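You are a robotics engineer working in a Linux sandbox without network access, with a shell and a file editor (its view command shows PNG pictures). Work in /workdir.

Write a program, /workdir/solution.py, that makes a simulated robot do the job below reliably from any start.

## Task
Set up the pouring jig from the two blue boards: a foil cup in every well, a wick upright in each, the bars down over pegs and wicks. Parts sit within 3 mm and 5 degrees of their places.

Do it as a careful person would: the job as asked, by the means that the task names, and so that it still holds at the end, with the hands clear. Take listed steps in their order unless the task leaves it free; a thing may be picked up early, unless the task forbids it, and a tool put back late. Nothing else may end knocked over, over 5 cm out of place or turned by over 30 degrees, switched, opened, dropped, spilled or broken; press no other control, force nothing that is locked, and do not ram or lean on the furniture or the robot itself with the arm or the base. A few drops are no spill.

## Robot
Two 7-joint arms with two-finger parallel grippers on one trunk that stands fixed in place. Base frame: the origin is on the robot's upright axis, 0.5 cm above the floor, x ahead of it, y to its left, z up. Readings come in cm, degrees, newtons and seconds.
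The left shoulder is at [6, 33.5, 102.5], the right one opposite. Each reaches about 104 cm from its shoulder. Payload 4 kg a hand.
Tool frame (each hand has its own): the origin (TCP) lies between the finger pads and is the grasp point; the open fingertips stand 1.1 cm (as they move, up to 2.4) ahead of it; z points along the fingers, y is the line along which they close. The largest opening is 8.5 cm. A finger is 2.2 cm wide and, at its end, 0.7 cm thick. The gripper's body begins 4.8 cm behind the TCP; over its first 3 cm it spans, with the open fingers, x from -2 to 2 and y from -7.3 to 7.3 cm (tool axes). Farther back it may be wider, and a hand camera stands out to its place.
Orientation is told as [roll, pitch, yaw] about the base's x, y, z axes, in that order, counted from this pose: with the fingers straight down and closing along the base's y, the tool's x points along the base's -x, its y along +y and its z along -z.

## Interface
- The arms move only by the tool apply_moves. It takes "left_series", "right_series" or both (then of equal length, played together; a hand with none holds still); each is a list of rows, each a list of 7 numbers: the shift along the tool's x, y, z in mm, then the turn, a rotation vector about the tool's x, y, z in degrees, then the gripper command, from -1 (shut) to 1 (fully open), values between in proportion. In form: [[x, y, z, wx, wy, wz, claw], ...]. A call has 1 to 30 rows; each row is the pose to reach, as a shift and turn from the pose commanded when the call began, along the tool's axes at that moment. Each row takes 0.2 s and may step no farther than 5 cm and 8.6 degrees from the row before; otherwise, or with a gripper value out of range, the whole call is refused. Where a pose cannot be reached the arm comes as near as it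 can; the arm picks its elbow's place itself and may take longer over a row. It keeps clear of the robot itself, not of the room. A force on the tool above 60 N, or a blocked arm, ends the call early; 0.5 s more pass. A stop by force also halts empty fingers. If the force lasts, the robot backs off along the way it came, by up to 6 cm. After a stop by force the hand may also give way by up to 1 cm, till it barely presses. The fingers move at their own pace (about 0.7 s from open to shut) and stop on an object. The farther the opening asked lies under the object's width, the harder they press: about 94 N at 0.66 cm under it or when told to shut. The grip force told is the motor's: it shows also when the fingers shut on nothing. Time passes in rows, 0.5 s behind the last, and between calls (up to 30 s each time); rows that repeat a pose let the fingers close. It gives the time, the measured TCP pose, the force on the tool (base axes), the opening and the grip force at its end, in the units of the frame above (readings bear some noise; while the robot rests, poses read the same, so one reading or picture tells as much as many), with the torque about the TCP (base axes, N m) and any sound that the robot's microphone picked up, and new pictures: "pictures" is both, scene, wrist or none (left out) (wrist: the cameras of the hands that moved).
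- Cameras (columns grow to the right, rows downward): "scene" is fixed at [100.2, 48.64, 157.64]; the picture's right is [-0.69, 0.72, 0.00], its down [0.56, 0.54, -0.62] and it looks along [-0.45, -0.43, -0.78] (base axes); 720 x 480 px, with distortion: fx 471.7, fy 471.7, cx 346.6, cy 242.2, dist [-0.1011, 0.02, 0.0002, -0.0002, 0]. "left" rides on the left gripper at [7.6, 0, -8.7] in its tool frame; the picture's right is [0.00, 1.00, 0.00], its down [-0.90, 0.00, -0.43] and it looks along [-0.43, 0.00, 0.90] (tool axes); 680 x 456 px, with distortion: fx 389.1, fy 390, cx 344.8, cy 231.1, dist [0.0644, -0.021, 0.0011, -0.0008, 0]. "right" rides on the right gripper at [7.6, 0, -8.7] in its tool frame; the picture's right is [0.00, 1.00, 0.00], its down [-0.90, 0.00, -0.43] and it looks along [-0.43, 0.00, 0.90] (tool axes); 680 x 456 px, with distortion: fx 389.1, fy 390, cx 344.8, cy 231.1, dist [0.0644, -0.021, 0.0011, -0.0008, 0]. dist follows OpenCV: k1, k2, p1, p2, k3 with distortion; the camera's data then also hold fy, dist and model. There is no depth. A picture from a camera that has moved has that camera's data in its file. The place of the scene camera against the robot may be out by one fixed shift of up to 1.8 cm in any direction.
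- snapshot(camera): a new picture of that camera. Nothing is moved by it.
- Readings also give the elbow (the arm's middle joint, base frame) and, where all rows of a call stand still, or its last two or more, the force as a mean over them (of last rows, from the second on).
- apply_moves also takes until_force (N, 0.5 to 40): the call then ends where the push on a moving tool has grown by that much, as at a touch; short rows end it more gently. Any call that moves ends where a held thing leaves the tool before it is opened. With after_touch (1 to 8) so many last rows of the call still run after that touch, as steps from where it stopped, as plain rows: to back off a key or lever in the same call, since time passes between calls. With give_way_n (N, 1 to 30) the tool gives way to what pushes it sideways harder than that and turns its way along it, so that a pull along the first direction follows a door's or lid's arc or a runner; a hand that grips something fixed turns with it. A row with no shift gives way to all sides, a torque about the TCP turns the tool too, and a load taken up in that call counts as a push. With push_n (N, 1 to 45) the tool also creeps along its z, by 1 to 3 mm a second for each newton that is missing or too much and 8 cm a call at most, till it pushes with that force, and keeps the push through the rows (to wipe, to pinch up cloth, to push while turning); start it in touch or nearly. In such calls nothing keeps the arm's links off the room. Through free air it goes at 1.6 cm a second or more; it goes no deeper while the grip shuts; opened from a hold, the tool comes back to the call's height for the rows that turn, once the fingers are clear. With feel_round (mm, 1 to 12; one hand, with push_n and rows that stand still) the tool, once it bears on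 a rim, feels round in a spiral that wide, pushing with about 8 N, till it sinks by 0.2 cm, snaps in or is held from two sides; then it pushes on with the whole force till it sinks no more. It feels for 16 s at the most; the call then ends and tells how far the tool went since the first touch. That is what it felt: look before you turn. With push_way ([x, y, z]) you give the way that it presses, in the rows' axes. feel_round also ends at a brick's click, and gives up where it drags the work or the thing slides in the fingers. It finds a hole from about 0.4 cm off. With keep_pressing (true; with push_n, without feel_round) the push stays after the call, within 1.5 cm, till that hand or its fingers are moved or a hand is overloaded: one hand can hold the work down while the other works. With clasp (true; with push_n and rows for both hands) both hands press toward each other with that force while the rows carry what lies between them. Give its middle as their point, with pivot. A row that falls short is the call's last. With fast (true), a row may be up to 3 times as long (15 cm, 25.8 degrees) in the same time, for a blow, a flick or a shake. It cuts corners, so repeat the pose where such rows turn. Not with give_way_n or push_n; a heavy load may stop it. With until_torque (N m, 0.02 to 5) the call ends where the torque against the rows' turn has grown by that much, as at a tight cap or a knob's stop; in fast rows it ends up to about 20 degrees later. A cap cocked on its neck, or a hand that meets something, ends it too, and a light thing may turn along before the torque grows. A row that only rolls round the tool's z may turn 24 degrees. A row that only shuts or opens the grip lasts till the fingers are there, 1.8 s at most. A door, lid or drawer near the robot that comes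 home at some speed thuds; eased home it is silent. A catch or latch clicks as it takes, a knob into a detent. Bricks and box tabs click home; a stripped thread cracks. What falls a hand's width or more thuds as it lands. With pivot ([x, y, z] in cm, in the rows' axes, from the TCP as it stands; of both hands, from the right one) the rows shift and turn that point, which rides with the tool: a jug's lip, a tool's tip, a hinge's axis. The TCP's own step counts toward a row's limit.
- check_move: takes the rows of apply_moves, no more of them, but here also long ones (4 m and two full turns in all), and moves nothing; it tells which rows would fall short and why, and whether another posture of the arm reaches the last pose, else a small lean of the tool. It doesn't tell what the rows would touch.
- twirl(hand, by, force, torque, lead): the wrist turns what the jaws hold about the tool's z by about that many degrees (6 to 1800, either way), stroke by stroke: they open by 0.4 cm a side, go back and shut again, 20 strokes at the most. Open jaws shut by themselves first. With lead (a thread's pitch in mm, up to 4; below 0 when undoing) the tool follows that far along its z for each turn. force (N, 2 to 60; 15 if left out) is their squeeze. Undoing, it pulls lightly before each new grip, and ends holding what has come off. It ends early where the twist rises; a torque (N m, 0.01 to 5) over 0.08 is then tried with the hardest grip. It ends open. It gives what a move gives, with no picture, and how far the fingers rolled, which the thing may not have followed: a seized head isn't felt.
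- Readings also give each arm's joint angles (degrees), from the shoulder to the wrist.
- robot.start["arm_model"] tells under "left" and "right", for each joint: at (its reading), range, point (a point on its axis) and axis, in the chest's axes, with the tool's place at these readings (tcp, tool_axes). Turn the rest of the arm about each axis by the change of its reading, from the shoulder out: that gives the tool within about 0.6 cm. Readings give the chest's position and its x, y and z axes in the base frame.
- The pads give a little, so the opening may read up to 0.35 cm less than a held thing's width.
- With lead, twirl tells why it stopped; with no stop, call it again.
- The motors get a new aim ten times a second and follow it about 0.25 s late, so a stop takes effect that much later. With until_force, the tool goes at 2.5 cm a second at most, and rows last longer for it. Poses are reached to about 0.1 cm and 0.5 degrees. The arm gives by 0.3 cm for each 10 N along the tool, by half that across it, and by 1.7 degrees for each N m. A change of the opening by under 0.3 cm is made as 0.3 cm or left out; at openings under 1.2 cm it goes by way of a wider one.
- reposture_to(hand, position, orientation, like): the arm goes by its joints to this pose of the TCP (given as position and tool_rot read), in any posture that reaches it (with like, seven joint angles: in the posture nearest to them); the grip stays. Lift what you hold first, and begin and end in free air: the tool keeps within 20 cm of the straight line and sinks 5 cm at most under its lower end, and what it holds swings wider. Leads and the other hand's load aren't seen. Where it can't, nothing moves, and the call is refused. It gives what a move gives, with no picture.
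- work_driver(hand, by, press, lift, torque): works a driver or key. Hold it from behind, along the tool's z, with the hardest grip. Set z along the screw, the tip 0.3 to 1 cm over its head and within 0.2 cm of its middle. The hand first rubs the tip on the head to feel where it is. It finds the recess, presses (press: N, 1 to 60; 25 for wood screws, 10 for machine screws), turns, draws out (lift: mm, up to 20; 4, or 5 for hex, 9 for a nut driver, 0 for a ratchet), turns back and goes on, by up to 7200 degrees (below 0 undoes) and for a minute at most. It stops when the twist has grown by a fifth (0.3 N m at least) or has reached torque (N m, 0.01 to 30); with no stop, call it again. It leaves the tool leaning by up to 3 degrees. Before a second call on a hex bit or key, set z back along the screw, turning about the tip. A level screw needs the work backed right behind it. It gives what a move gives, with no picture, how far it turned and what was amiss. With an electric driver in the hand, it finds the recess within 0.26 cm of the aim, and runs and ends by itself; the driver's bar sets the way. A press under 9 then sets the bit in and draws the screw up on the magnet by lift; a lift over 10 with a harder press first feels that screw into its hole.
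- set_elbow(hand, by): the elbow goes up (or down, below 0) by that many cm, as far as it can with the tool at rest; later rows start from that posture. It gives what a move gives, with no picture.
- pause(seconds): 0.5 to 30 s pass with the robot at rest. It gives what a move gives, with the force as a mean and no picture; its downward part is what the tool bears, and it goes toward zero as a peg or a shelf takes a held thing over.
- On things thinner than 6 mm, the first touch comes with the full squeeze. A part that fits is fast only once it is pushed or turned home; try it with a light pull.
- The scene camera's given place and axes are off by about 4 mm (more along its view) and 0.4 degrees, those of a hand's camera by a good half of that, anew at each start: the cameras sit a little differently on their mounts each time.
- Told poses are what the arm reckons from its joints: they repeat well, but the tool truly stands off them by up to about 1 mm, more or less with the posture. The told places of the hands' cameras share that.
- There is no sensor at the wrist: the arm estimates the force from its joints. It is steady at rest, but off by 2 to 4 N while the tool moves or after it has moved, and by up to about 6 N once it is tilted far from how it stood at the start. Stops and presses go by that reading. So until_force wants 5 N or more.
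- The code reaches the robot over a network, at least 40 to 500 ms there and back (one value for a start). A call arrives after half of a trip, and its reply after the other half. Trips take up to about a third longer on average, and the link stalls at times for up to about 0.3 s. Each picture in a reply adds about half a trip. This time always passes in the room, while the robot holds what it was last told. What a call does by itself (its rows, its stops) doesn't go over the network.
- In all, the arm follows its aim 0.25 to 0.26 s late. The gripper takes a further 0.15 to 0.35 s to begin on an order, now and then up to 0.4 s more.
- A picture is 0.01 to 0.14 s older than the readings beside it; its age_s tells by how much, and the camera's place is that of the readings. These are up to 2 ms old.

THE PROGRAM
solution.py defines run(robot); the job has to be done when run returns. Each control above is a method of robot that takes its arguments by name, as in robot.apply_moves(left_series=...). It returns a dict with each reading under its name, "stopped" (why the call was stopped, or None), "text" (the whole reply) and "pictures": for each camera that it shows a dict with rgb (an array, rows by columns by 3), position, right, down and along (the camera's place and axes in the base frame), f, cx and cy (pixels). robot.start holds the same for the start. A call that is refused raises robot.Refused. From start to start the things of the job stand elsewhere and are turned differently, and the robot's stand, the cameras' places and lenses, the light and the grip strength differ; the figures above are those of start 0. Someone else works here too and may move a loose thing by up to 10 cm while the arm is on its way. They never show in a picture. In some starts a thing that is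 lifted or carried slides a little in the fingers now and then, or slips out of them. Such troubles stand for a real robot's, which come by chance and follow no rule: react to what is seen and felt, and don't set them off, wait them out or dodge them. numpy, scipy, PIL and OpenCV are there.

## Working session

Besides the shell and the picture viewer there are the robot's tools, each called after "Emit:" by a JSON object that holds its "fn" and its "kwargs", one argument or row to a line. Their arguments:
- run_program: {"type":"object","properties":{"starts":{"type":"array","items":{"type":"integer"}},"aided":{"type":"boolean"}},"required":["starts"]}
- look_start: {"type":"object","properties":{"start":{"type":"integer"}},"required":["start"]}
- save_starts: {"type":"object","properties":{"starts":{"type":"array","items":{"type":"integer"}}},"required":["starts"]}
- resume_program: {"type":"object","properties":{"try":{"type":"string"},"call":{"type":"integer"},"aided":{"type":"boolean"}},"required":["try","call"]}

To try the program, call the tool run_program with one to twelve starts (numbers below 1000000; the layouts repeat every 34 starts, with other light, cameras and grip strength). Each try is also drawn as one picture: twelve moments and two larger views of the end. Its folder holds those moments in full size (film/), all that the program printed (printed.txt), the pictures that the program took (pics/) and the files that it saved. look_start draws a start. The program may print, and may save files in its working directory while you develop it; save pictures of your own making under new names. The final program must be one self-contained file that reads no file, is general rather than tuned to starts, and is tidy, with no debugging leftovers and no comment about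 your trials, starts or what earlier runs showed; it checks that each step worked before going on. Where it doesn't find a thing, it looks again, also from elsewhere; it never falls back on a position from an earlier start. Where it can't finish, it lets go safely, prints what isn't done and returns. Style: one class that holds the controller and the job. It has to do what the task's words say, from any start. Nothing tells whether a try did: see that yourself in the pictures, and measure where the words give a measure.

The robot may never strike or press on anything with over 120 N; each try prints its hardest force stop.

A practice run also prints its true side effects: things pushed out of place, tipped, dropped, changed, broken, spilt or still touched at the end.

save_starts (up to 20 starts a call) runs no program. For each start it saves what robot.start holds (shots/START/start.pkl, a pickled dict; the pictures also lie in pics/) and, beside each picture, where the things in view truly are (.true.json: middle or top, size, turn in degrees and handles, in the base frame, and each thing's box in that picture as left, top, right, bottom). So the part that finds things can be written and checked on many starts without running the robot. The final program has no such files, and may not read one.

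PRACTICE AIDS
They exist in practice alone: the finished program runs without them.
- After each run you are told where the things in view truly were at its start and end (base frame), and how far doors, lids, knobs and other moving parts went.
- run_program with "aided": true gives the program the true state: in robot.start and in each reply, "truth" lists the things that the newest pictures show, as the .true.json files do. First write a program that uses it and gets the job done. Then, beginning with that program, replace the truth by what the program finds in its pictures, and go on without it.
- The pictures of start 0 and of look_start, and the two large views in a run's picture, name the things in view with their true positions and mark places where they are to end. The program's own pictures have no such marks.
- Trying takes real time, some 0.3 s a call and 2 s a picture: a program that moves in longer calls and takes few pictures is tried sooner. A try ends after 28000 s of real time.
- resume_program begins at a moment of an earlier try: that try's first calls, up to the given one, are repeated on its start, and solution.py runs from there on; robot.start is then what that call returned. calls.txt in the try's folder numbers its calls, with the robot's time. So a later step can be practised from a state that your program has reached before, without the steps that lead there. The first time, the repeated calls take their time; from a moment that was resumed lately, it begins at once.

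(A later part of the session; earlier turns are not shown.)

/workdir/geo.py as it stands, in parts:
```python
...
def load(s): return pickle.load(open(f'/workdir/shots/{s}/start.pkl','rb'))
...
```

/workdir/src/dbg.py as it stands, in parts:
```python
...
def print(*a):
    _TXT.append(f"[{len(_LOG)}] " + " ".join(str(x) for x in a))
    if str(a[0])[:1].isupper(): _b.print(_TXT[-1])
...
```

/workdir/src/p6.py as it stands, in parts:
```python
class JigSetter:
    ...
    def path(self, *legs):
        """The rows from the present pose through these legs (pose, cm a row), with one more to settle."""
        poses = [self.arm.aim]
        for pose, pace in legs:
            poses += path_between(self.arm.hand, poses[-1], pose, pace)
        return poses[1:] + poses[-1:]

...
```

Emit:
{"fn": "run_program", "kwargs": {
  "starts": [261,262,263,264,265,266,267,268,269,270,271,272]
}}

```text
start 261: the program ran to its end; ended at 1387 s after 716 calls; force stops 0; side effects: none; picture: runs/042_start261/film.png
truly, at the start (base frame, cm): pouring jig middle [66.3, -5.7, 79.4], turned -93.0 degrees; pleated foil cup middle [62.3, 29.7, 78.2], turned 115.0 degrees; pleated foil cup middle [58.5, 21.8, 78.2], turned -80.0 degrees; pleated foil cup middle [56.7, 13.7, 78.2], turned -101.0 degrees; pleated foil cup middle [73.0, 29.6, 78.0], turned -81.0 degrees; pleated foil cup middle [65.0, 20.3, 78.2], turned -11.0 degrees; pleated foil cup middle [63.4, 13.7, 78.2], turned 12.0 degrees; pleated foil cup middle [72.2, 22.1, 78.2], turned 35.0 degrees; pleated foil cup middle [71.7, 12.2, 78.2], turned -162.0 degrees; long straight wick middle [61.4, -21.3, 78.4], turned -21.0 degrees; long straight wick middle [70.6, -21.1, 78.4], turned -9.0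 degrees; long straight wick middle [65.2, -25.1, 79.2], turned 17.0 degrees; long straight wick middle [68.0, -31.7, 79.2], turned -60.0 degrees; long straight wick middle [54.0, -35.1, 78.4], turned 158.0 degrees; long straight wick middle [54.3, -20.8, 78.4], turned -99.0 degrees; long straight wick middle [73.3, -30.5, 78.4], turned 166.0 degrees
truly, at the end (base frame, cm): pouring jig middle [66.3, -5.7, 79.4], turned -93.0 degrees; pleated foil cup middle [68.7, -8.8, 78.8], turned 51.0 degrees; pleated foil cup middle [63.9, -2.7, 78.8], turned -37.0 degrees; pleated foil cup middle [68.5, -14.5, 78.8], turned -154.0 degrees; pleated foil cup middle [69.2, 2.8, 78.8], turned -135.0 degrees; pleated foil cup middle [63.3, -14.3, 78.8], turned -33.0 degrees; pleated foil cup middle [64.0, 3.2, 78.8], turned 53.0 degrees; pleated foil cup middle [69.1, -3.0, 78.8], turned 12.0 degrees; pleated foil cup middle [63.6, -8.5, 78.8], turned -164.0 degrees; long straight wick middle [68.7, -8.8, 80.0], turned 3.0 degrees; long straight wick middle [63.5, -8.5, 80.0], turned 4.0 degrees; long straight wick middle [64.0, 3.1, 80.0], turned 31.0 degrees; long straight wick middle [69.0, -2.9, 80.0], turned -86.0 degrees; long straight wick middle [63.8, -2.7, 80.0], turned 138.0 degrees; wooden wick bar middle [66.3, -2.8, 80.1], turned -3.0 degrees; wooden wick bar middle [66.6, 3.0, 80.1], turned -3.0 degrees
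Looking again: the cup is not in the fingers as it was taken.
Looking again: the cup is not in the fingers as it was taken.

start 262: the program ran to its end; ended at 1034 s after 681 calls; force stops 0; side effects: none; picture: runs/042_start262/film.png
truly, at the start (base frame, cm): pouring jig middle [71.0, 12.5, 77.8], turned -91.0 degrees; pleated foil cup middle [60.5, 48.3, 76.7], turned 152.0 degrees; pleated foil cup middle [60.9, 40.0, 76.7], turned -61.0 degrees; pleated foil cup middle [62.9, 32.4, 76.7], turned -41.0 degrees; pleated foil cup middle [68.9, 46.3, 76.7], turned -18.0 degrees; pleated foil cup middle [69.2, 39.5, 76.7], turned 5.0 degrees; pleated foil cup middle [69.5, 32.7, 76.7], turned 28.0 degrees; pleated foil cup middle [77.5, 49.8, 76.7], turned 67.0 degrees; pleated foil cup middle [77.3, 30.6, 76.7], turned -77.0 degrees; long straight wick middle [73.6, -13.5, 77.6], turned 72.0 degrees; long straight wick middle [68.2, -7.7, 77.6], turned 76.0 degrees; long straight wick middle [59.4, -15.5, 76.8], turned -28.0 degrees; long straight wick middle [59.3, -6.0, 76.8], turned 35.0 degrees; long straight wick middle [70.4, -32.9, 75.5], turned 156.0 degrees; long straight wick middle [74.1, -7.1, 77.6], turned 56.0 degrees; long straight wick middle [76.1, -31.1, 76.8], turned 97.0 degrees
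truly, at the end (base frame, cm): pouring jig middle [71.0, 12.5, 77.8], turned -91.0 degrees; pleated foil cup middle [73.8, 21.2, 77.3], turned 71.0 degrees; pleated foil cup middle [73.7, 15.4, 77.3], turned -31.0 degrees; pleated foil cup middle [73.6, 9.6, 77.3], turned -101.0 degrees; pleated foil cup middle [73.5, 3.8, 77.3], turned -49.0 degrees; pleated foil cup middle [68.4, 9.7, 77.3], turned -36.0 degrees; pleated foil cup middle [68.7, 21.3, 77.3], turned -24.0 degrees; pleated foil cup middle [68.3, 3.9, 77.3], turned 46.0 degrees; pleated foil cup middle [68.4, 15.5, 77.3], turned -97.0 degrees; long straight wick middle [73.8, 21.2, 78.4], turned 135.0 degrees; long straight wick middle [73.6, 9.7, 78.4], turned 53.0 degrees; long straight wick middle [73.4, 3.9, 78.4], turned 67.0 degrees; long straight wick middle [68.3, 9.8, 78.4], turned 51.0 degrees; wooden wick bar middle [71.2, 21.2, 78.5], turned -2.0 degrees; wooden wick bar middle [71.1, 15.5, 78.5], turned -1.0 degrees; wooden wick bar middle [70.9, 9.7, 78.5], turned -1.0 degrees
Looking again: the cup is not in the fingers as it was taken.

start 263: the program ran to its end; ended at 1440 s after 765 calls; force stops 0; side effects: none; picture: runs/042_start263/film.png
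truly, at the start (base frame, cm): pouring jig middle [54.2, 12.0, 77.9], turned -75.0 degrees; pleated foil cup middle [44.2, 44.6, 76.6], turned -110.0 degrees; pleated foil cup middle [48.6, 36.2, 76.8], turned -61.0 degrees; pleated foil cup middle [49.4, 29.5, 76.8], turned -38.0 degrees; pleated foil cup middle [53.4, 47.5, 76.6], turned -46.0 degrees; pleated foil cup middle [55.2, 37.0, 76.8], turned 8.0 degrees; pleated foil cup middle [55.9, 30.2, 76.8], turned 31.0 degrees; pleated foil cup middle [66.3, 35.5, 76.4], turned 75.0 degrees; pleated foil cup middle [61.9, 47.7, 76.8], turned -92.0 degrees; long straight wick middle [59.6, -14.6, 77.7], turned 161.0 degrees; long straight wick middle [64.0, -7.1, 77.7], turned -129.0 degrees; long straight wick middle [56.8, -10.0, 77.7], turned 5.0 degrees; long straight wick middle [56.0, -15.2, 77.7], turned -36.0 degrees; long straight wick middle [69.4, -15.5, 77.7], turned -177.0 degrees; long straight wick middle [52.7, -23.1, 76.9], turned 99.0 degrees; long straight wick middle [69.5, -3.1, 76.9], turned -102.0 degrees
truly, at the end (base frame, cm): pouring jig middle [54.2, 12.0, 77.9], turned -75.0 degrees; pleated foil cup middle [54.4, 21.0, 77.4], turned 51.0 degrees; pleated foil cup middle [55.9, 15.4, 77.4], turned 16.0 degrees; pleated foil cup middle [53.9, 2.8, 77.4], turned -93.0 degrees; pleated foil cup middle [51.0, 14.1, 77.4], turned 121.0 degrees; pleated foil cup middle [57.3, 9.8, 77.4], turned 73.0 degrees; pleated foil cup middle [52.4, 8.5, 77.4], turned -152.0 degrees; pleated foil cup middle [49.4, 19.7, 77.4], turned -69.0 degrees; pleated foil cup middle [58.9, 4.3, 77.4], turned -69.0 degrees; long straight wick middle [56.0, 15.4, 78.5], turned 19.0 degrees; wooden wick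 bar middle [52.0, 20.4, 78.6], turned 15.0 degrees; wooden wick bar middle [54.9, 9.2, 78.6], turned 15.0 degrees; wooden wick bar middle [53.5, 14.7, 78.6], turned 15.0 degrees; wooden wick bar middle [56.5, 3.6, 78.6], turned 15.0 degrees; charger cable middle [62.1, 74.4, 75.5]; phone charger middle [66.3, 58.3, 76.3], turned -128.0 degrees
Looking again: the cup is not in the fingers as it was taken.
Looking again: the bar is not in the fingers.
Looking again: the bar is not in the fingers.

start 264: the program ran to its end; ended at 1197 s after 681 calls; force stops 0; side effects: none; picture: runs/042_start264/film.png
truly, at the start (base frame, cm): pouring jig middle [69.4, 7.7, 78.4], turned -87.0 degrees; pleated foil cup middle [72.7, 44.8, 77.2], turned 2.0 degrees; pleated foil cup middle [59.0, 32.7, 77.3], turned 52.0 degrees; pleated foil cup middle [55.5, 22.3, 76.9], turned -167.0 degrees; pleated foil cup middle [75.3, 33.7, 77.3], turned 130.0 degrees; pleated foil cup middle [64.0, 44.7, 77.1], turned -16.0 degrees; pleated foil cup middle [66.2, 27.2, 77.3], turned 28.0 degrees; pleated foil cup middle [56.8, 40.2, 77.3], turned 166.0 degrees; pleated foil cup middle [76.6, 24.5, 77.1], turned -79.0 degrees; long straight wick middle [62.8, -9.3, 76.1], turned -11.0 degrees; long straight wick middle [61.6, -15.6, 78.2], turned 141.0 degrees; long straight wick middle [76.2, -16.8, 78.2], turned -163.0 degrees; long straight wick middle [69.2, -22.4, 78.2], turned 161.0 degrees; long straight wick middle [76.1, -12.4, 78.2], turned -66.0 degrees; long straight wick middle [69.9, -16.4, 78.2], turned -87.0 degrees; long straight wick middle [65.4, -9.5, 76.1], turned 23.0 degrees
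truly, at the end (base frame, cm): pouring jig middle [69.4, 7.7, 78.4], turned -87.0 degrees; pleated foil cup middle [67.0, 4.5, 77.9], turned -31.0 degrees; pleated foil cup middle [67.3, -1.2, 77.9], turned -4.0 degrees; pleated foil cup middle [71.5, 16.4, 77.9], turned -95.0 degrees; pleated foil cup middle [72.5, -0.9, 77.9], turned 93.0 degrees; pleated foil cup middle [66.6, 10.4, 77.9], turned -73.0 degrees; pleated foil cup middle [71.8, 10.7, 77.9], turned -19.0 degrees; pleated foil cup middle [72.1, 4.9, 77.9], turned -170.0 degrees; pleated foil cup middle [66.3, 16.2, 77.9], turned -85.0 degrees; long straight wick middle [66.9, 4.6, 79.0], turned 114.0 degrees; long straight wick middle [66.3, 16.2, 79.0], turned 133.0 degrees; long straight wick middle [72.1, 4.9, 79.0], turned -143.0 degrees; long straight wick middle [71.8, 10.6, 79.0], turned -56.0 degrees; long straight wick middle [66.6, 10.4, 79.0], turned -35.0 degrees; long straight wick middle [71.5, 16.4, 79.0], turned -82.0 degrees; long straight wick middle [67.3, -1.2, 79.0], turned 102.0 degrees
Looking again: a cup has been moved.
Looking again: the wick is not in the fingers.

start 265: the program ran to its end; ended at 1198 s after 697 calls; force stops 0; side effects: none; picture: runs/042_start265/film.png
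truly, at the start (base frame, cm): pouring jig middle [66.0, 5.6, 78.3], turned -89.0 degrees; pleated foil cup middle [52.2, 43.2, 76.8], turned -23.0 degrees; pleated foil cup middle [52.1, 34.1, 76.7], turned -2.0 degrees; pleated foil cup middle [53.4, 25.8, 76.9], turned 14.0 degrees; pleated foil cup middle [58.7, 41.9, 77.1], turned 119.0 degrees; pleated foil cup middle [63.2, 33.3, 77.1], turned 6.0 degrees; pleated foil cup middle [63.7, 26.5, 77.1], turned 29.0 degrees; pleated foil cup middle [71.0, 42.2, 77.1], turned 58.0 degrees; pleated foil cup middle [71.2, 24.6, 77.1], turned -157.0 degrees; long straight wick middle [55.4, -18.0, 77.3], turned -4.0 degrees; long straight wick middle [61.3, -20.8, 78.1], turned 16.0 degrees; long straight wick middle [66.7, -19.9, 78.1], turned -170.0 degrees; long straight wick middle [68.2, -16.4, 78.1], turned 62.0 degrees; long straight wick middle [63.9, -9.5, 77.3], turned -63.0 degrees; long straight wick middle [74.0, -9.4, 77.3], turned 153.0 degrees; long straight wick middle [59.3, -9.7, 77.3], turned 4.0 degrees
truly, at the end (base frame, cm): pouring jig middle [66.0, 5.6, 78.3], turned -89.0 degrees; pleated foil cup middle [68.5, 8.6, 77.7], turned -154.0 degrees; pleated foil cup middle [63.2, 14.3, 77.7], turned -154.0 degrees; pleated foil cup middle [68.4, 14.4, 77.7], turned 124.0 degrees; pleated foil cup middle [68.7, 2.9, 77.7], turned 131.0 degrees; pleated foil cup middle [63.3, 8.5, 77.7], turned -54.0 degrees; pleated foil cup middle [63.6, -3.1, 77.7], turned -10.0 degrees; pleated foil cup middle [68.9, -3.0, 77.7], turned 19.0 degrees; pleated foil cup middle [63.5, 2.7, 77.7], turned -176.0 degrees; long straight wick middle [63.3, 8.5, 78.9], turned 79.0 degrees; long straight wick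 middle [63.6, -3.1, 78.9], turned -63.0 degrees; long straight wick middle [68.8, -3.0, 78.9], turned 8.0 degrees; wooden wick bar middle [65.9, 8.6, 79.0], turned 1.0 degrees; wooden wick bar middle [66.1, 2.7, 79.0], turned 1.0 degrees; wooden wick bar middle [65.7, 14.4, 79.0], turned 1.0 degrees; wooden wick bar middle [66.2, -3.0, 79.0], turned 1.0 degrees
Looking again: the cup is not in the fingers as it was taken.
Looking again: the cup is not in the fingers as it was taken.

start 266: the program ran to its end; ended at 2051 s after 1335 calls; force stops 0; side effects: none; picture: runs/042_start266/film.png
truly, at the start (base frame, cm): pouring jig middle [58.5, 11.7, 79.0], turned -86.0 degrees; pleated foil cup middle [45.4, 45.1, 77.8], turned -53.0 degrees; pleated foil cup middle [48.0, 37.6, 77.8], turned -60.0 degrees; pleated foil cup middle [48.8, 30.9, 77.8], turned -37.0 degrees; pleated foil cup middle [58.8, 49.7, 77.6], turned -115.0 degrees; pleated foil cup middle [54.5, 38.4, 77.8], turned 9.0 degrees; pleated foil cup middle [65.7, 30.0, 77.7], turned 103.0 degrees; pleated foil cup middle [64.5, 42.6, 77.6], turned 93.0 degrees; pleated foil cup middle [58.3, 31.0, 77.8], turned 6.0 degrees; long straight wick middle [47.4, -7.9, 76.6], turned 103.0 degrees; long straight wick middle [67.6, -3.0, 78.0], turned 118.0 degrees; long straight wick middle [51.1, -12.1, 78.8], turned -151.0 degrees; long straight wick middle [60.4, -4.8, 78.8], turned 109.0 degrees; long straight wick middle [55.2, -3.5, 78.0], turned 128.0 degrees; long straight wick middle [49.3, -18.0, 78.0], turned 42.0 degrees; long straight wick middle [53.9, -11.1, 78.8], turned 16.0 degrees
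truly, at the end (base frame, cm): pouring jig middle [51.7, 10.9, 79.0], turned -85.0 degrees; pleated foil cup middle [49.8, 2.0, 78.4], turned -118.0 degrees; pleated foil cup middle [55.1, 2.4, 78.4], turned 4.0 degrees; pleated foil cup middle [54.6, 8.2, 78.4], turned 38.0 degrees; pleated foil cup middle [53.6, 19.7, 78.4], turned -120.0 degrees; pleated foil cup middle [54.2, 13.9, 78.4], turned -37.0 degrees; pleated foil cup middle [48.9, 13.5, 78.4], turned -40.0 degrees; pleated foil cup middle [48.3, 19.3, 78.4], turned -57.0 degrees; pleated foil cup middle [49.3, 7.7, 78.4], turned -180.0 degrees; long straight wick middle [55.0, 2.4, 79.6], turned -157.0 degrees; long straight wick middle [48.3, 19.3, 79.6], turned 137.0 degrees; long straight wick middle [54.5, 8.2, 79.6], turned -146.0 degrees; long straight wick middle [54.0, 13.9, 79.6], turned -104.0 degrees; long straight wick middle [48.9, 13.5, 79.6], turned 124.0 degrees; long straight wick middle [49.8, 2.0, 79.6], turned 134.0 degrees; long straight wick middle [49.3, 7.8, 79.6], turned 91.0 degrees
Looking again: the pictures of the jig do not agree.
Looking again: the pictures of the jig do not agree.
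Looking again: a cup does not seem to sit right.
Looking again: the cup is not in the fingers as it was taken.
Looking again: the bar is not in the fingers.
Not done: 1 of the 4 bars are not in place.

start 267: the program ran to its end; ended at 1017 s after 610 calls; force stops 0; side effects: none; picture: runs/042_start267/film.png
truly, at the start (base frame, cm): pouring jig middle [59.4, -0.3, 79.0], turned -6.0 degrees; pleated foil cup middle [50.7, 35.7, 77.8], turned -81.0 degrees; pleated foil cup middle [51.7, 29.0, 77.8], turned -58.0 degrees; pleated foil cup middle [51.0, 20.7, 77.8], turned -177.0 degrees; pleated foil cup middle [57.2, 36.7, 77.8], turned -12.0 degrees; pleated foil cup middle [63.1, 28.1, 77.8], turned 8.0 degrees; pleated foil cup middle [64.2, 21.2, 77.8], turned -97.0 degrees; pleated foil cup middle [64.3, 34.4, 77.8], turned 57.0 degrees; pleated foil cup middle [69.5, 28.3, 77.5], turned -70.0 degrees; long straight wick middle [52.9, -15.8, 78.0], turned -90.0 degrees; long straight wick middle [65.2, -25.7, 78.8], turned 69.0 degrees; long straight wick middle [63.0, -18.3, 78.8], turned -98.0 degrees; long straight wick middle [56.3, -26.6, 78.8], turned 140.0 degrees; long straight wick middle [54.6, -44.0, 78.0], turned -170.0 degrees; long straight wick middle [58.7, -16.1, 78.0], turned 134.0 degrees; long straight wick middle [51.8, -39.0, 78.0], turned -51.0 degrees
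truly, at the end (base frame, cm): pouring jig middle [59.4, -0.3, 79.0], turned -6.0 degrees; pleated foil cup middle [56.2, -2.6, 78.4], turned -77.0 degrees; pleated foil cup middle [68.4, 1.4, 78.4], turned -74.0 degrees; pleated foil cup middle [50.4, -1.9, 78.4], turned -173.0 degrees; pleated foil cup middle [56.8, 2.7, 78.4], turned -38.0 degrees; pleated foil cup middle [67.8, -3.9, 78.4], turned -78.0 degrees; pleated foil cup middle [51.0, 3.2, 78.4], turned 177.0 degrees; pleated foil cup middle [62.0, -3.2, 78.4], turned -30.0 degrees; pleated foil cup middle [62.6, 2.0, 78.4], turned -135.0 degrees; long straight wick middle [50.5, -1.9, 79.6], turned -70.0 degrees; long straight wick middle [56.8, 2.6, 79.6], turned 155.0 degrees; wooden wick bar middle [68.0, -1.2, 79.7], turned 84.0 degrees; wooden wick bar middle [56.5, 0.0, 79.7], turned 84.0 degrees; wooden wick bar middle [62.3, -0.6, 79.7], turned 84.0 degrees; wooden wick bar middle [50.7, 0.6, 79.7], turned 84.0 degrees

start 268: the program ran to its end; ended at 1072 s after 643 calls; force stops 0; side effects: none; picture: runs/042_start268/film.png
truly, at the start (base frame, cm): pouring jig middle [65.5, -9.1, 79.2], turned -95.0 degrees; pleated foil cup middle [56.8, 29.2, 77.7], turned -94.0 degrees; pleated foil cup middle [59.6, 17.9, 78.1], turned -73.0 degrees; pleated foil cup middle [57.6, 8.2, 78.1], turned 93.0 degrees; pleated foil cup middle [64.9, 29.1, 77.7], turned 10.0 degrees; pleated foil cup middle [66.1, 17.2, 78.1], turned -4.0 degrees; pleated foil cup middle [65.4, 10.5, 78.1], turned 19.0 degrees; pleated foil cup middle [73.0, 19.9, 78.1], turned 42.0 degrees; pleated foil cup middle [73.8, 9.2, 78.1], turned -25.0 degrees; long straight wick middle [71.6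, -35.3, 78.2], turned -29.0 degrees; long straight wick middle [60.2, -23.1, 76.8], turned 17.0 degrees; long straight wick middle [54.6, -34.7, 79.0], turned 10.0 degrees; long straight wick middle [59.6, -29.0, 79.0], turned 45.0 degrees; long straight wick middle [67.4, -24.6, 78.2], turned 147.0 degrees; long straight wick middle [52.7, -23.2, 78.2], turned 52.0 degrees; long straight wick middle [70.1, -26.8, 79.0], turned -113.0 degrees
truly, at the end (base frame, cm): pouring jig middle [65.5, -9.1, 79.2], turned -95.0 degrees; pleated foil cup middle [68.4, -6.4, 78.7], turned 142.0 degrees; pleated foil cup middle [68.9, -0.7, 78.7], turned -118.0 degrees; pleated foil cup middle [62.2, -17.6, 78.7], turned 68.0 degrees; pleated foil cup middle [63.7, -0.2, 78.7], turned -43.0 degrees; pleated foil cup middle [62.7, -11.7, 78.7], turned -19.0 degrees; pleated foil cup middle [67.8, -12.2, 78.7], turned -6.0 degrees; pleated foil cup middle [67.4, -18.0, 78.7], turned 7.0 degrees; pleated foil cup middle [63.2, -6.0, 78.7], turned -40.0 degrees; long straight wick middle [63.7, -0.1, 79.8], turned -1.0 degrees; long straight wick middle [62.2, -17.5, 79.8], turned 141.0 degrees; long straight wick middle [63.2, -5.9, 79.8], turned 89.0 degrees; long straight wick middle [68.8, -0.6, 79.8], turned 39.0 degrees; long straight wick middle [68.3, -6.4, 79.8], turned 69.0 degrees; long straight wick middle [67.4, -17.9, 79.8], turned 141.0 degrees; long straight wick middle [62.6, -11.6, 79.8], turned 58.0 degrees
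Looking again: a wick does not seem to sit right.

start 269: the program ran to its end; ended at 954 s after 598 calls; force stops 0; side effects: none; picture: runs/042_start269/film.png
truly, at the start (base frame, cm): pouring jig middle [69.1, 5.5, 79.5], turned -85.0 degrees; pleated foil cup middle [58.8, 40.3, 78.4], turned 0.0 degrees; pleated foil cup middle [57.0, 32.5, 78.4], turned -64.0 degrees; pleated foil cup middle [55.7, 24.8, 78.4], turned -139.0 degrees; pleated foil cup middle [67.4, 43.7, 78.2], turned 63.0 degrees; pleated foil cup middle [67.0, 37.1, 78.4], turned 84.0 degrees; pleated foil cup middle [62.7, 24.3, 78.4], turned -17.0 degrees; pleated foil cup middle [71.0, 23.5, 78.4], turned -96.0 degrees; pleated foil cup middle [64.8, 31.0, 78.4], turned -155.0 degrees; long straight wick middle [68.5, -14.8, 79.3], turned -6.0 degrees; long straight wick middle [77.2, -13.5, 79.3], turned -120.0 degrees; long straight wick middle [63.2, -21.9, 79.3], turned -125.0 degrees; long straight wick middle [59.8, -18.6, 78.5], turned 143.0 degrees; long straight wick middle [64.8, -9.9, 78.5], turned -163.0 degrees; long straight wick middle [59.2, -11.0, 78.5], turned 174.0 degrees; long straight wick middle [74.0, -14.3, 79.3], turned 54.0 degrees
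truly, at the end (base frame, cm): pouring jig middle [69.1, 5.5, 79.5], turned -85.0 degrees; pleated foil cup middle [67.2, -3.4, 79.0], turned -54.0 degrees; pleated foil cup middle [66.7, 2.3, 79.0], turned -30.0 degrees; pleated foil cup middle [71.9, 2.8, 79.0], turned -103.0 degrees; pleated foil cup middle [65.7, 14.0, 79.0], turned 9.0 degrees; pleated foil cup middle [70.9, 14.4, 79.0], turned 40.0 degrees; pleated foil cup middle [72.5, -3.0, 79.0], turned -63.0 degrees; pleated foil cup middle [66.2, 8.2, 79.0], turned -111.0 degrees; pleated foil cup middle [71.6, 8.6, 79.0], turned 159.0 degrees; long straight wick middle [66.2, 8.1, 80.1], turned 14.0 degrees; long straight wick middle [65.8, 13.9, 80.1], turned -143.0 degrees; long straight wick middle [67.3, -3.4, 80.1], turned 178.0 degrees; wooden wick bar middle [69.4, 2.6, 80.2], turned 5.0 degrees; wooden wick bar middle [68.9, 8.4, 80.2], turned 5.0 degrees; wooden wick bar middle [68.4, 14.2, 80.2], turned 5.0 degrees; wooden wick bar middle [69.9, -3.2, 80.2], turned 5.0 degrees

start 270: the program ran to its end; ended at 1357 s after 731 calls; force stops 0; side effects: none; picture: runs/042_start270/film.png
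truly, at the start (base frame, cm): pouring jig middle [68.2, 12.1, 79.2], turned -87.0 degrees; pleated foil cup middle [54.5, 45.2, 77.9], turned 43.0 degrees; pleated foil cup middle [58.3, 38.2, 78.1], turned -64.0 degrees; pleated foil cup middle [59.6, 28.9, 78.1], turned -93.0 degrees; pleated foil cup middle [70.2, 50.0, 77.8], turned -69.0 degrees; pleated foil cup middle [68.1, 37.9, 78.1], turned -138.0 degrees; pleated foil cup middle [69.5, 28.0, 77.9], turned 84.0 degrees; pleated foil cup middle [75.9, 31.5, 77.8], turned 43.0 degrees; pleated foil cup middle [63.4, 45.2, 78.1], turned 1.0 degrees; long straight wick middle [67.9, -4.8, 79.0], turned 40.0 degrees; long straight wick middle [70.6, -31.7, 78.2], turned 106.0 degrees; long straight wick middle [71.4, -6.0, 79.0], turned 81.0 degrees; long straight wick middle [58.1, -18.9, 78.2], turned -146.0 degrees; long straight wick middle [61.9, -11.9, 79.0], turned 32.0 degrees; long straight wick middle [62.5, -3.0, 78.2], turned 13.0 degrees; long straight wick middle [56.2, -10.6, 76.9], turned -84.0 degrees
truly, at the end (base frame, cm): pouring jig middle [68.1, 12.1, 79.2], turned -87.0 degrees; pleated foil cup middle [65.5, 14.9, 78.7], turned -106.0 degrees; pleated foil cup middle [71.1, 3.5, 78.7], turned -152.0 degrees; pleated foil cup middle [70.9, 9.3, 78.7], turned -159.0 degrees; pleated foil cup middle [70.4, 20.9, 78.7], turned -137.0 degrees; pleated foil cup middle [70.7, 15.1, 78.7], turned -176.0 degrees; pleated foil cup middle [65.8, 9.0, 78.7], turned 137.0 degrees; pleated foil cup middle [65.2, 20.7, 78.7], turned 26.0 degrees; pleated foil cup middle [66.0, 3.3, 78.7], turned -56.0 degrees; long straight wick middle [65.7, 9.1, 79.8], turned 58.0 degrees; long straight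 wick middle [70.9, 9.3, 79.8], turned 86.0 degrees; long straight wick middle [71.2, 3.6, 79.8], turned 15.0 degrees; wooden wick bar middle [68.5, 3.4, 79.9], turned 3.0 degrees; wooden wick bar middle [67.7, 20.8, 79.9], turned 3.0 degrees; wooden wick bar middle [68.3, 9.2, 79.9], turned 3.0 degrees; wooden wick bar middle [68.1, 15.1, 79.9], turned 3.0 degrees
truly, parts that move: hot plate knob turns from 0 (shut) to 240 (open) degrees: 0 at the start, 0 to 0 on the way, 0 at the end
Looking again: a wick does not seem to sit right.
Looking again: a bar has been moved.
Looking again: a bar has been moved.

start 271: the program ran to its end; ended at 1486 s after 901 calls; force stops 0; side effects: none; picture: runs/042_start271/film.png
truly, at the start (base frame, cm): pouring jig middle [68.8, -2.8, 78.4], turned -91.0 degrees; pleated foil cup middle [61.4, 29.9, 77.2], turned -94.0 degrees; pleated foil cup middle [58.4, 23.6, 77.2], turned -140.0 degrees; pleated foil cup middle [60.4, 16.3, 77.2], turned -48.0 degrees; pleated foil cup middle [68.0, 29.4, 77.2], turned -25.0 degrees; pleated foil cup middle [67.5, 22.6, 77.2], turned -2.0 degrees; pleated foil cup middle [67.0, 15.8, 77.2], turned 21.0 degrees; pleated foil cup middle [78.2, 26.4, 77.0], turned 31.0 degrees; pleated foil cup middle [74.7, 16.6, 77.2], turned 79.0 degrees; long straight wick middle [56.8, -39.1, 77.4], turned -146.0 degrees; long straight wick middle [62.4, -22.1, 78.2], turned -16.0 degrees; long straight wick middle [58.7, -28.6, 78.2], turned -153.0 degrees; long straight wick middle [57.4, -46.6, 77.4], turned -114.0 degrees; long straight wick middle [56.8, -22.7, 77.4], turned -118.0 degrees; long straight wick middle [66.0, -17.4, 76.0], turned 23.0 degrees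; long straight wick middle [75.0, -17.3, 76.0], turned -159.0 degrees
truly, at the end (base frame, cm): pouring jig middle [68.8, -2.8, 78.4], turned -91.0 degrees; pleated foil cup middle [66.3, 0.0, 77.8], turned -156.0 degrees; pleated foil cup middle [66.1, -11.5, 77.8], turned 170.0 degrees; pleated foil cup middle [71.5, -0.1, 77.8], turned -101.0 degrees; pleated foil cup middle [71.7, 5.7, 77.8], turned -67.0 degrees; pleated foil cup middle [71.4, -5.8, 77.8], turned -45.0 degrees; pleated foil cup middle [71.3, -11.7, 77.8], turned -11.0 degrees; pleated foil cup middle [66.4, 5.9, 77.8], turned 10.0 degrees; pleated foil cup middle [66.2, -5.7, 77.8], turned 48.0 degrees; long straight wick middle [66.3, 0.1, 79.0], turned 2.0 degrees; long straight wick middle [71.4, -5.9, 79.0], turned -84.0 degrees; long straight wick middle [66.0, -11.5, 79.0], turned 123.0 degrees; long straight wick middle [71.2, -11.6, 79.0], turned -159.0 degrees; wooden wick bar middle [69.0, 5.9, 79.1], turned -1.0 degrees; wooden wick bar middle [68.8, -5.7, 79.1], turned -1.0 degrees; wooden wick bar middle [68.8, 0.0, 79.1], turned -1.0 degrees
Looking again: the cup is not in the fingers as it was taken.
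Looking again: the cup is not in the fingers as it was taken.
Looking again: the wick is not in the fingers.
Looking again: the wick is not in the fingers.
Looking again: the wick is not in the fingers.

start 272: the program ran to its end; ended at 1359 s after 718 calls; force stops 0; side effects: none; picture: runs/042_start272/film.png
truly, at the start (base frame, cm): pouring jig middle [70.5, 4.2, 78.2], turned -91.0 degrees; pleated foil cup middle [62.7, 37.6, 77.1], turned -91.0 degrees; pleated foil cup middle [59.2, 32.0, 76.9], turned -25.0 degrees; pleated foil cup middle [62.4, 24.0, 77.1], turned -45.0 degrees; pleated foil cup middle [69.3, 37.5, 77.1], turned -22.0 degrees; pleated foil cup middle [69.1, 30.7, 77.1], turned 1.0 degrees; pleated foil cup middle [71.1, 20.7, 77.1], turned -86.0 degrees; pleated foil cup middle [78.1, 36.8, 77.1], turned -74.0 degrees; pleated foil cup middle [78.3, 24.4, 77.1], turned -55.0 degrees; long straight wick middle [59.6, -12.1, 77.2], turned 73.0 degrees; long straight wick middle [78.1, -11.0, 77.2], turned 36.0 degrees; long straight wick middle [68.6, -18.7, 78.0], turned -17.0 degrees; long straight wick middle [77.2, -16.3, 78.0], turned -43.0 degrees; long straight wick middle [76.8, -22.3, 78.0], turned -129.0 degrees; long straight wick middle [58.6, -30.5, 77.2], turned 9.0 degrees; long straight wick middle [59.2, -22.5, 77.2], turned 153.0 degrees
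truly, at the end (base frame, cm): pouring jig middle [70.6, 4.1, 78.2], turned -91.0 degrees; pleated foil cup middle [67.7, -4.6, 77.7], turned -61.0 degrees; pleated foil cup middle [73.1, 1.1, 77.7], turned 81.0 degrees; pleated foil cup middle [72.9, -4.7, 77.7], turned -106.0 degrees; pleated foil cup middle [68.0, 12.8, 77.7], turned -54.0 degrees; pleated foil cup middle [68.0, 7.1, 77.7], turned 20.0 degrees; pleated foil cup middle [67.8, 1.3, 77.7], turned -107.0 degrees; pleated foil cup middle [73.3, 12.8, 77.7], turned -96.0 degrees; pleated foil cup middle [73.2, 6.9, 77.7], turned -66.0 degrees; long straight wick middle [73.0, 1.1, 78.8], turned 106.0 degrees; long straight wick middle [68.2, 12.8, 78.8], turned -11.0 degrees; wooden wick bar middle [70.8, 12.8, 78.9], turned -1.0 degrees; wooden wick bar middle [70.7, 7.0, 78.9], turned -1.0 degrees; wooden wick bar middle [70.5, 1.2, 78.9], turned -1.0 degrees; wooden wick bar middle [70.4, -4.6, 78.9], turned -1.0 degrees
Looking again: a cup has been moved.
```

View /workdir/runs/042_start266/film.png

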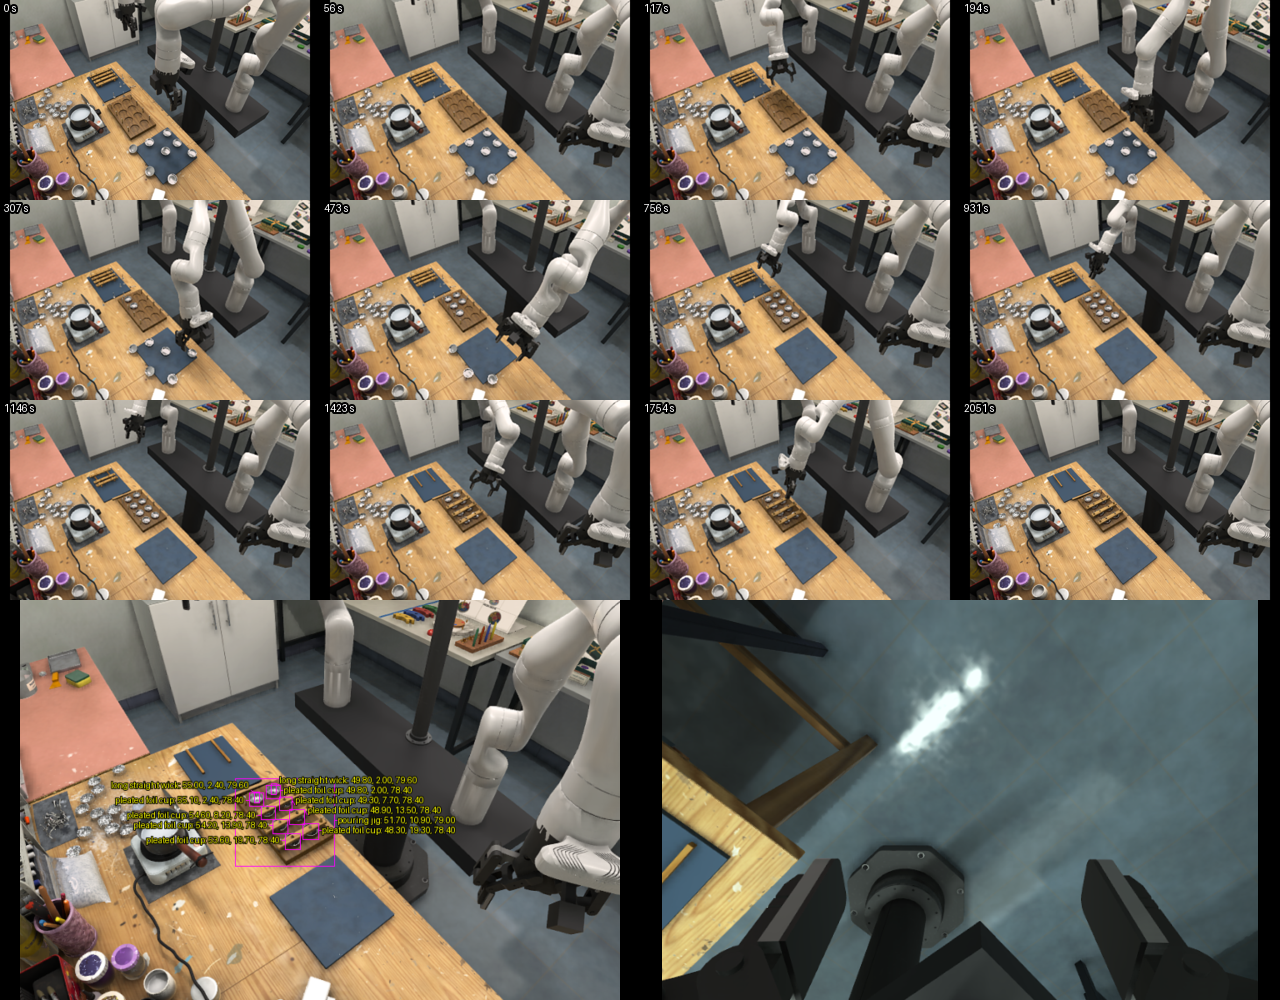

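```bash
cd /workdir; ls runs/042_start266 runs/042_start266/film; ls runs/042_start266/pics | wc -l; ls runs/042_start266/pics | sort -n | tail -4; cat runs/042_start266/printed.txt; head -5 runs/042_start266/calls.txt | cut -c1-250; tail -3 runs/042_start266/calls.txt | cut -c1-250
```

```text
runs/042_start266:
calls.txt
film
film.png
pics
printed.txt
solution.py

runs/042_start266/film:
00_0s.png
01_56s.png
02_117s.png
03_194s.png
04_307s.png
05_473s.png
06_756s.png
07_931s.png
08_1146s.png
09_1423s.png
10_1754s.png
11_2051s.png
992
1396_right.json
1396_right.png
1398_right.json
1398_right.png
Looking again: the pictures of the jig do not agree.
Looking again: the pictures of the jig do not agree.
Looking again: a cup does not seem to sit right.
Looking again: the cup is not in the fingers as it was taken.
Looking again: the bar is not in the fingers.
Not done: 1 of the 4 bars are not in place.
1 0.1 s snapshot
2 0.1 s snapshot
3 5.0 s apply_moves
4 7.0 s apply_moves
5 7.0 s snapshot
1333 2047.4 s apply_moves
1334 2048.4 s apply_moves
1335 2051.3 s apply_moves
```

```bash
cd /workdir && python3 - <<'E'
import cv2,glob,os,numpy as np
F=sorted(glob.glob('runs/042_start266/pics/*.png'),key=lambda f:int(os.path.basename(f).split('_')[0]))
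S=F[-20:]
print([os.path.basename(f) for f in S])
I=[cv2.imread(S[i]) for i in (2,3,4,5)]
cv2.imwrite('v.png',np.vstack([np.hstack(I[:2]),np.hstack(I[2:])]))
E
cat runs/042_start266/pics/1398_right.json
```

```text
['1357_right.png', '1359_right.png', '1361_right.png', '1363_right.png', '1365_right.png', '1367_right.png', '1369_right.png', '1371_right.png', '1373_right.png', '1375_right.png', '1377_right.png', '1382_right.png', '1384_right.png', '1386_right.png', '1388_right.png', '1390_right.png', '1392_right.png', '1394_right.png', '1396_right.png', '1398_right.png']
{"position": [46.92, -33.91, 107.65], "right": [-0.0103, -0.9999, 0.0034], "down": [-0.9999, 0.0102, -0.0028], "along": [0.0027, -0.0034, -1.0], "f": 389.1, "cx": 344.8, "cy": 231.1, "fy": 390.0, "dist": [0.0644, -0.021, 0.0011, -0.0008, 0], "model": "radial", "age_s": 0.022}
```

View /workdir/v.png

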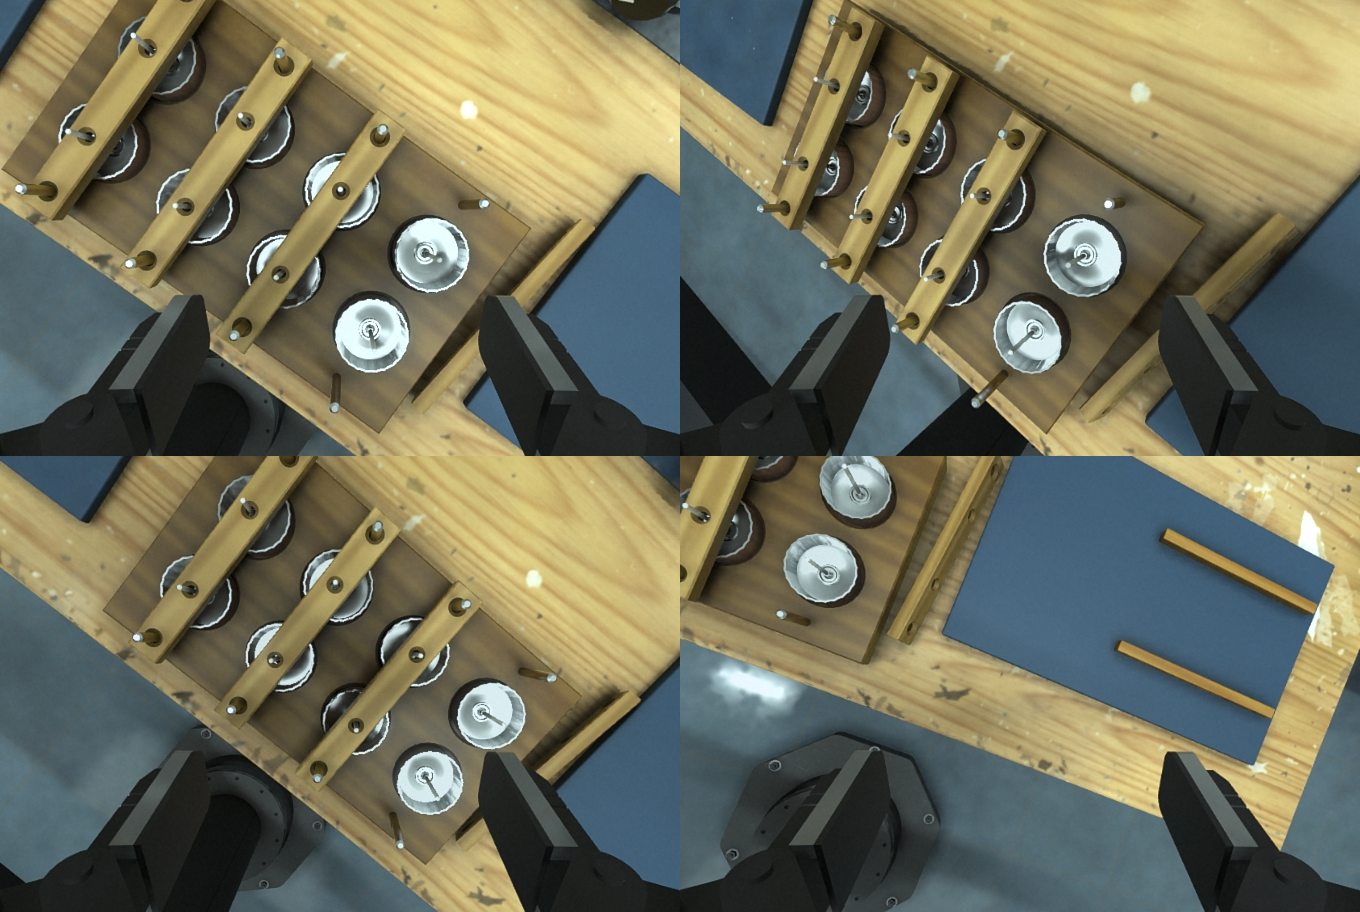

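```bash
cd /workdir && cmp solution.py final_v1.py && python3 - <<'E'
import glob,os,json
F=sorted(glob.glob('runs/042_start266/pics/*.json'),key=lambda f:int(os.path.basename(f).split('_')[0]))
C=[l.split() for l in open('runs/042_start266/calls.txt')]
S=[int(c[0]) for c in C if c[3]=='snapshot']
print(len(F),len(S))
for n,f in list(zip(S[::-1],F[::-1]))[::-1]:
    if 700<n<830: print(n,os.path.basename(f),json.load(open(f))['position'],end=' | ')
E
grep -l "lay_flat\|search_lanes" t*.py src/x*.py; ls runs | grep -E "^03[1-8]" | tr '\n' ' '
```

```text
496 493
708 763_right.json [41.54, 19.62, 97.99] | 710 765_right.json [47.89, 12.86, 99.62] | 712 767_right.json [53.52, 7.11, 99.62] | 714 769_right.json [60.13, 0.52, 97.97] | 716 771_right.json [52.49, 11.64, 101.49] | 718 773_right.json [47.79, -7.57, 104.21] | 720 775_right.json [56.41, -5.17, 104.22] | 722 777_right.json [63.02, -16.42, 104.58] | 724 779_right.json [63.69, -29.4, 104.22] | 726 781_right.json [55.15, -32.1, 104.21] | 728 783_right.json [51.51, -19.85, 104.69] | 733 789_right.json [40.96, -23.15, 107.64] | 735 791_right.json [39.98, -10.78, 107.63] | 737 793_right.json [46.65, -2.35, 107.55] | 739 795_right.json [57.07, -1.82, 107.53] | 741 797_right.json [67.0, -8.68, 107.48] | 743 799_right.json [70.62, -20.62, 107.55] | 745 801_right.json [66.22, -31.83, 107.55] | 747 803_right.json [57.27, -37.13, 107.7] | 749 805_right.json [47.08, -34.04, 107.69] | 751 807_right.json [58.25, -12.04, 97.61] | 753 809_right.json [61.81, -23.82, 97.67] | 755 811_right.json [60.85, -17.7, 98.46] | 757 813_right.json [62.35, -17.93, 95.98] | 767 823_right.json [53.96, 19.84, 96.53] | 774 831_right.json [53.84, 19.77, 95.96] | 776 833_right.json [58.92, -15.28, 97.66] | 778 835_right.json [61.7, -27.27, 97.57] | 780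 837_right.json [61.11, -21.06, 98.4] | 782 839_right.json [62.63, -21.17, 95.94] | 788 845_right.json [54.45, 14.08, 96.57] | 795 852_right.json [54.37, 14.06, 95.92] | 797 854_right.json [60.25, -22.12, 97.66] | 799 856_right.json [61.45, -34.29, 97.56] | 801 858_right.json [61.63, -28.09, 98.47] | 803 860_right.json [63.16, -27.98, 95.95] | 809 866_right.json [54.97, 8.28, 96.52] | 816 874_right.json [54.79, 8.26, 96.01] | 818 876_right.json [41.51, 19.74, 97.92] | 820 878_right.json [47.88, 12.97, 99.62] | 822 880_right.json [53.55, 7.09, 99.62] | 824 882_right.json [60.13, 0.58, 97.91] | 826 884_right.json [52.36, 11.75, 101.43] | t48.py
t49.py
031_start190 032_start185 033_start190 034_start185 035_start185 036_start190 037_start190 038_start190 
```

```bash
cd /workdir && tail -n 40 src/x6.py src/x5.py | cut -c1-220; cat t49.py | cut -c1-260; python3 - <<'E'
import glob,os,json
F=sorted(glob.glob('runs/042_start266/pics/*.json'),key=lambda f:int(os.path.basename(f).split('_')[0]))
C=[l.split() for l in open('runs/042_start266/calls.txt')]
S=[int(c[0]) for c in C if c[3]=='snapshot']
for n,f in list(zip(S[::-1],F[::-1]))[::-1]:
    if 826<n<900: print(n,os.path.basename(f)[:5],[round(a) for a in json.load(open(f))['position']],end=' | ')
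E
```

```text
==> src/x6.py <==

def experiment(robot):
    j = JigSetter(robot)
    j.rests = [thing_at(np.array(p), turn(UP, -3)) for p in RESTS]
    j.run()
RESTS=[[62.9, -20.1, 78.9], [62.8, -23.5, 78.9], [62.4, -30.3, 78.9], [62.6, -26.9, 78.9]]

==> src/x5.py <==

def experiment(robot):
    class J(JigSetter):
        drops = [-13.0, -7.3, -1.0, 4.6]
        def fill(self, kind):
            for bar in list(self.loose["bar"]):
                plan = self.plan_transfer("right", BAR, bar, self.seat(BAR, 0)) or self.plan_transfer("right", BAR, bar, self.seat(BAR, 1))
                self.travel(plan.take); self.take(BAR, plan.take, plan.opening); self.forget(BAR, bar); y = self.drops.pop() + self.arm.jig[1]
                self.follow([p for p in self.path((self.raised(plan.put), 0.5)) if (p[0] + 2.4 * p[1][:, 2])[1] < y][::-4][::-1])
                self.held = None; self.grip(4.0)
            self.survey(BAR, self.inspect()); raise SystemExit
    with suppress(SystemExit): J(robot).run()
from lib import *
for r,m,e in (('032_start185',122,134),('033_start190',113,130)):
    L=Log(r).setup(); j=planner(L); V=[L.view(n) for n in L.shots(1,e)[-11:]]
    for i in range(8): j.seated['cup'][i]=j.seat(CUP,i); j.seated['wick'][i]=j.seat(WICK,i)
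    j.loose['bar']=search_bars(V,j.table,j.arm.jig,(16,24)); print(r,j.arm.jig,j.board['right'])
    j.travel=lambda p: print('   travel',p[0],p[1][:,2]); j.grip=lambda o:0; j.rise=lambda:0; j.take=lambda *a:0; j.put=j.travel
    j.path=lambda *l:l; j.arm.aim=(np.zeros(3),DOWN)
    j.follow=lambda l,**k: print('   to',l[-1][0][0]) or True
    for b in j.loose['bar']:
        ok=[bool(j.plan_transfer('right',BAR,b,j.seat(BAR,i))) for i in range(4)]; print(b.middle,ok)
        if not any(ok): t=time.time(); print(j.nudge(b,j.seat(BAR,2)),b.middle,time.time()-t)
    b=search_lanes(V[:5],j.arm.jig); print('lane',b.middle,b.score)
    if b.score>.5:
        t=time.time()
        try: j.lay_flat(b)
        except RuntimeError as x: print(x)
        print(time.time()-t)
830 888_l [57, 23, 98] | 832 890_l [54, 14, 100] | 834 892_l [51, 7, 100] | 836 894_l [45, -1, 98] | 838 896_l [53, 10, 101] | 840 898_l [60, -1, 104] | 842 900_l [69, -9, 104] | 844 902_l [62, -21, 105] | 846 904_l [51, -28, 104] | 848 906_l [43, -19, 104] | 850 908_l [51, -10, 105] | 852 910_l [46, 50, 104] | 854 912_l [55, 51, 104] | 856 914_l [59, 39, 105] | 858 916_l [57, 26, 104] | 860 918_l [48, 25, 104] | 862 920_l [47, 38, 105] | 864 923_l [57, 23, 98] | 866 925_l [54, 14, 99] | 868 927_l [51, 7, 99] | 870 929_l [45, -1, 98] | 872 931_l [53, 10, 101] | 876 935_r [41, 20, 98] | 878 937_r [48, 13, 100] | 880 939_r [54, 7, 100] | 882 941_r [60, 1, 98] | 884 943_r [52, 12, 101] | 886 945_r [48, -8, 104] | 888 947_r [57, -5, 104] | 890 949_r [63, -16, 105] | 892 951_r [64, -29, 104] | 894 953_r [55, -32, 104] | 896 955_r [52, -20, 105] | 898 957_r [41, -23, 108] | 
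```

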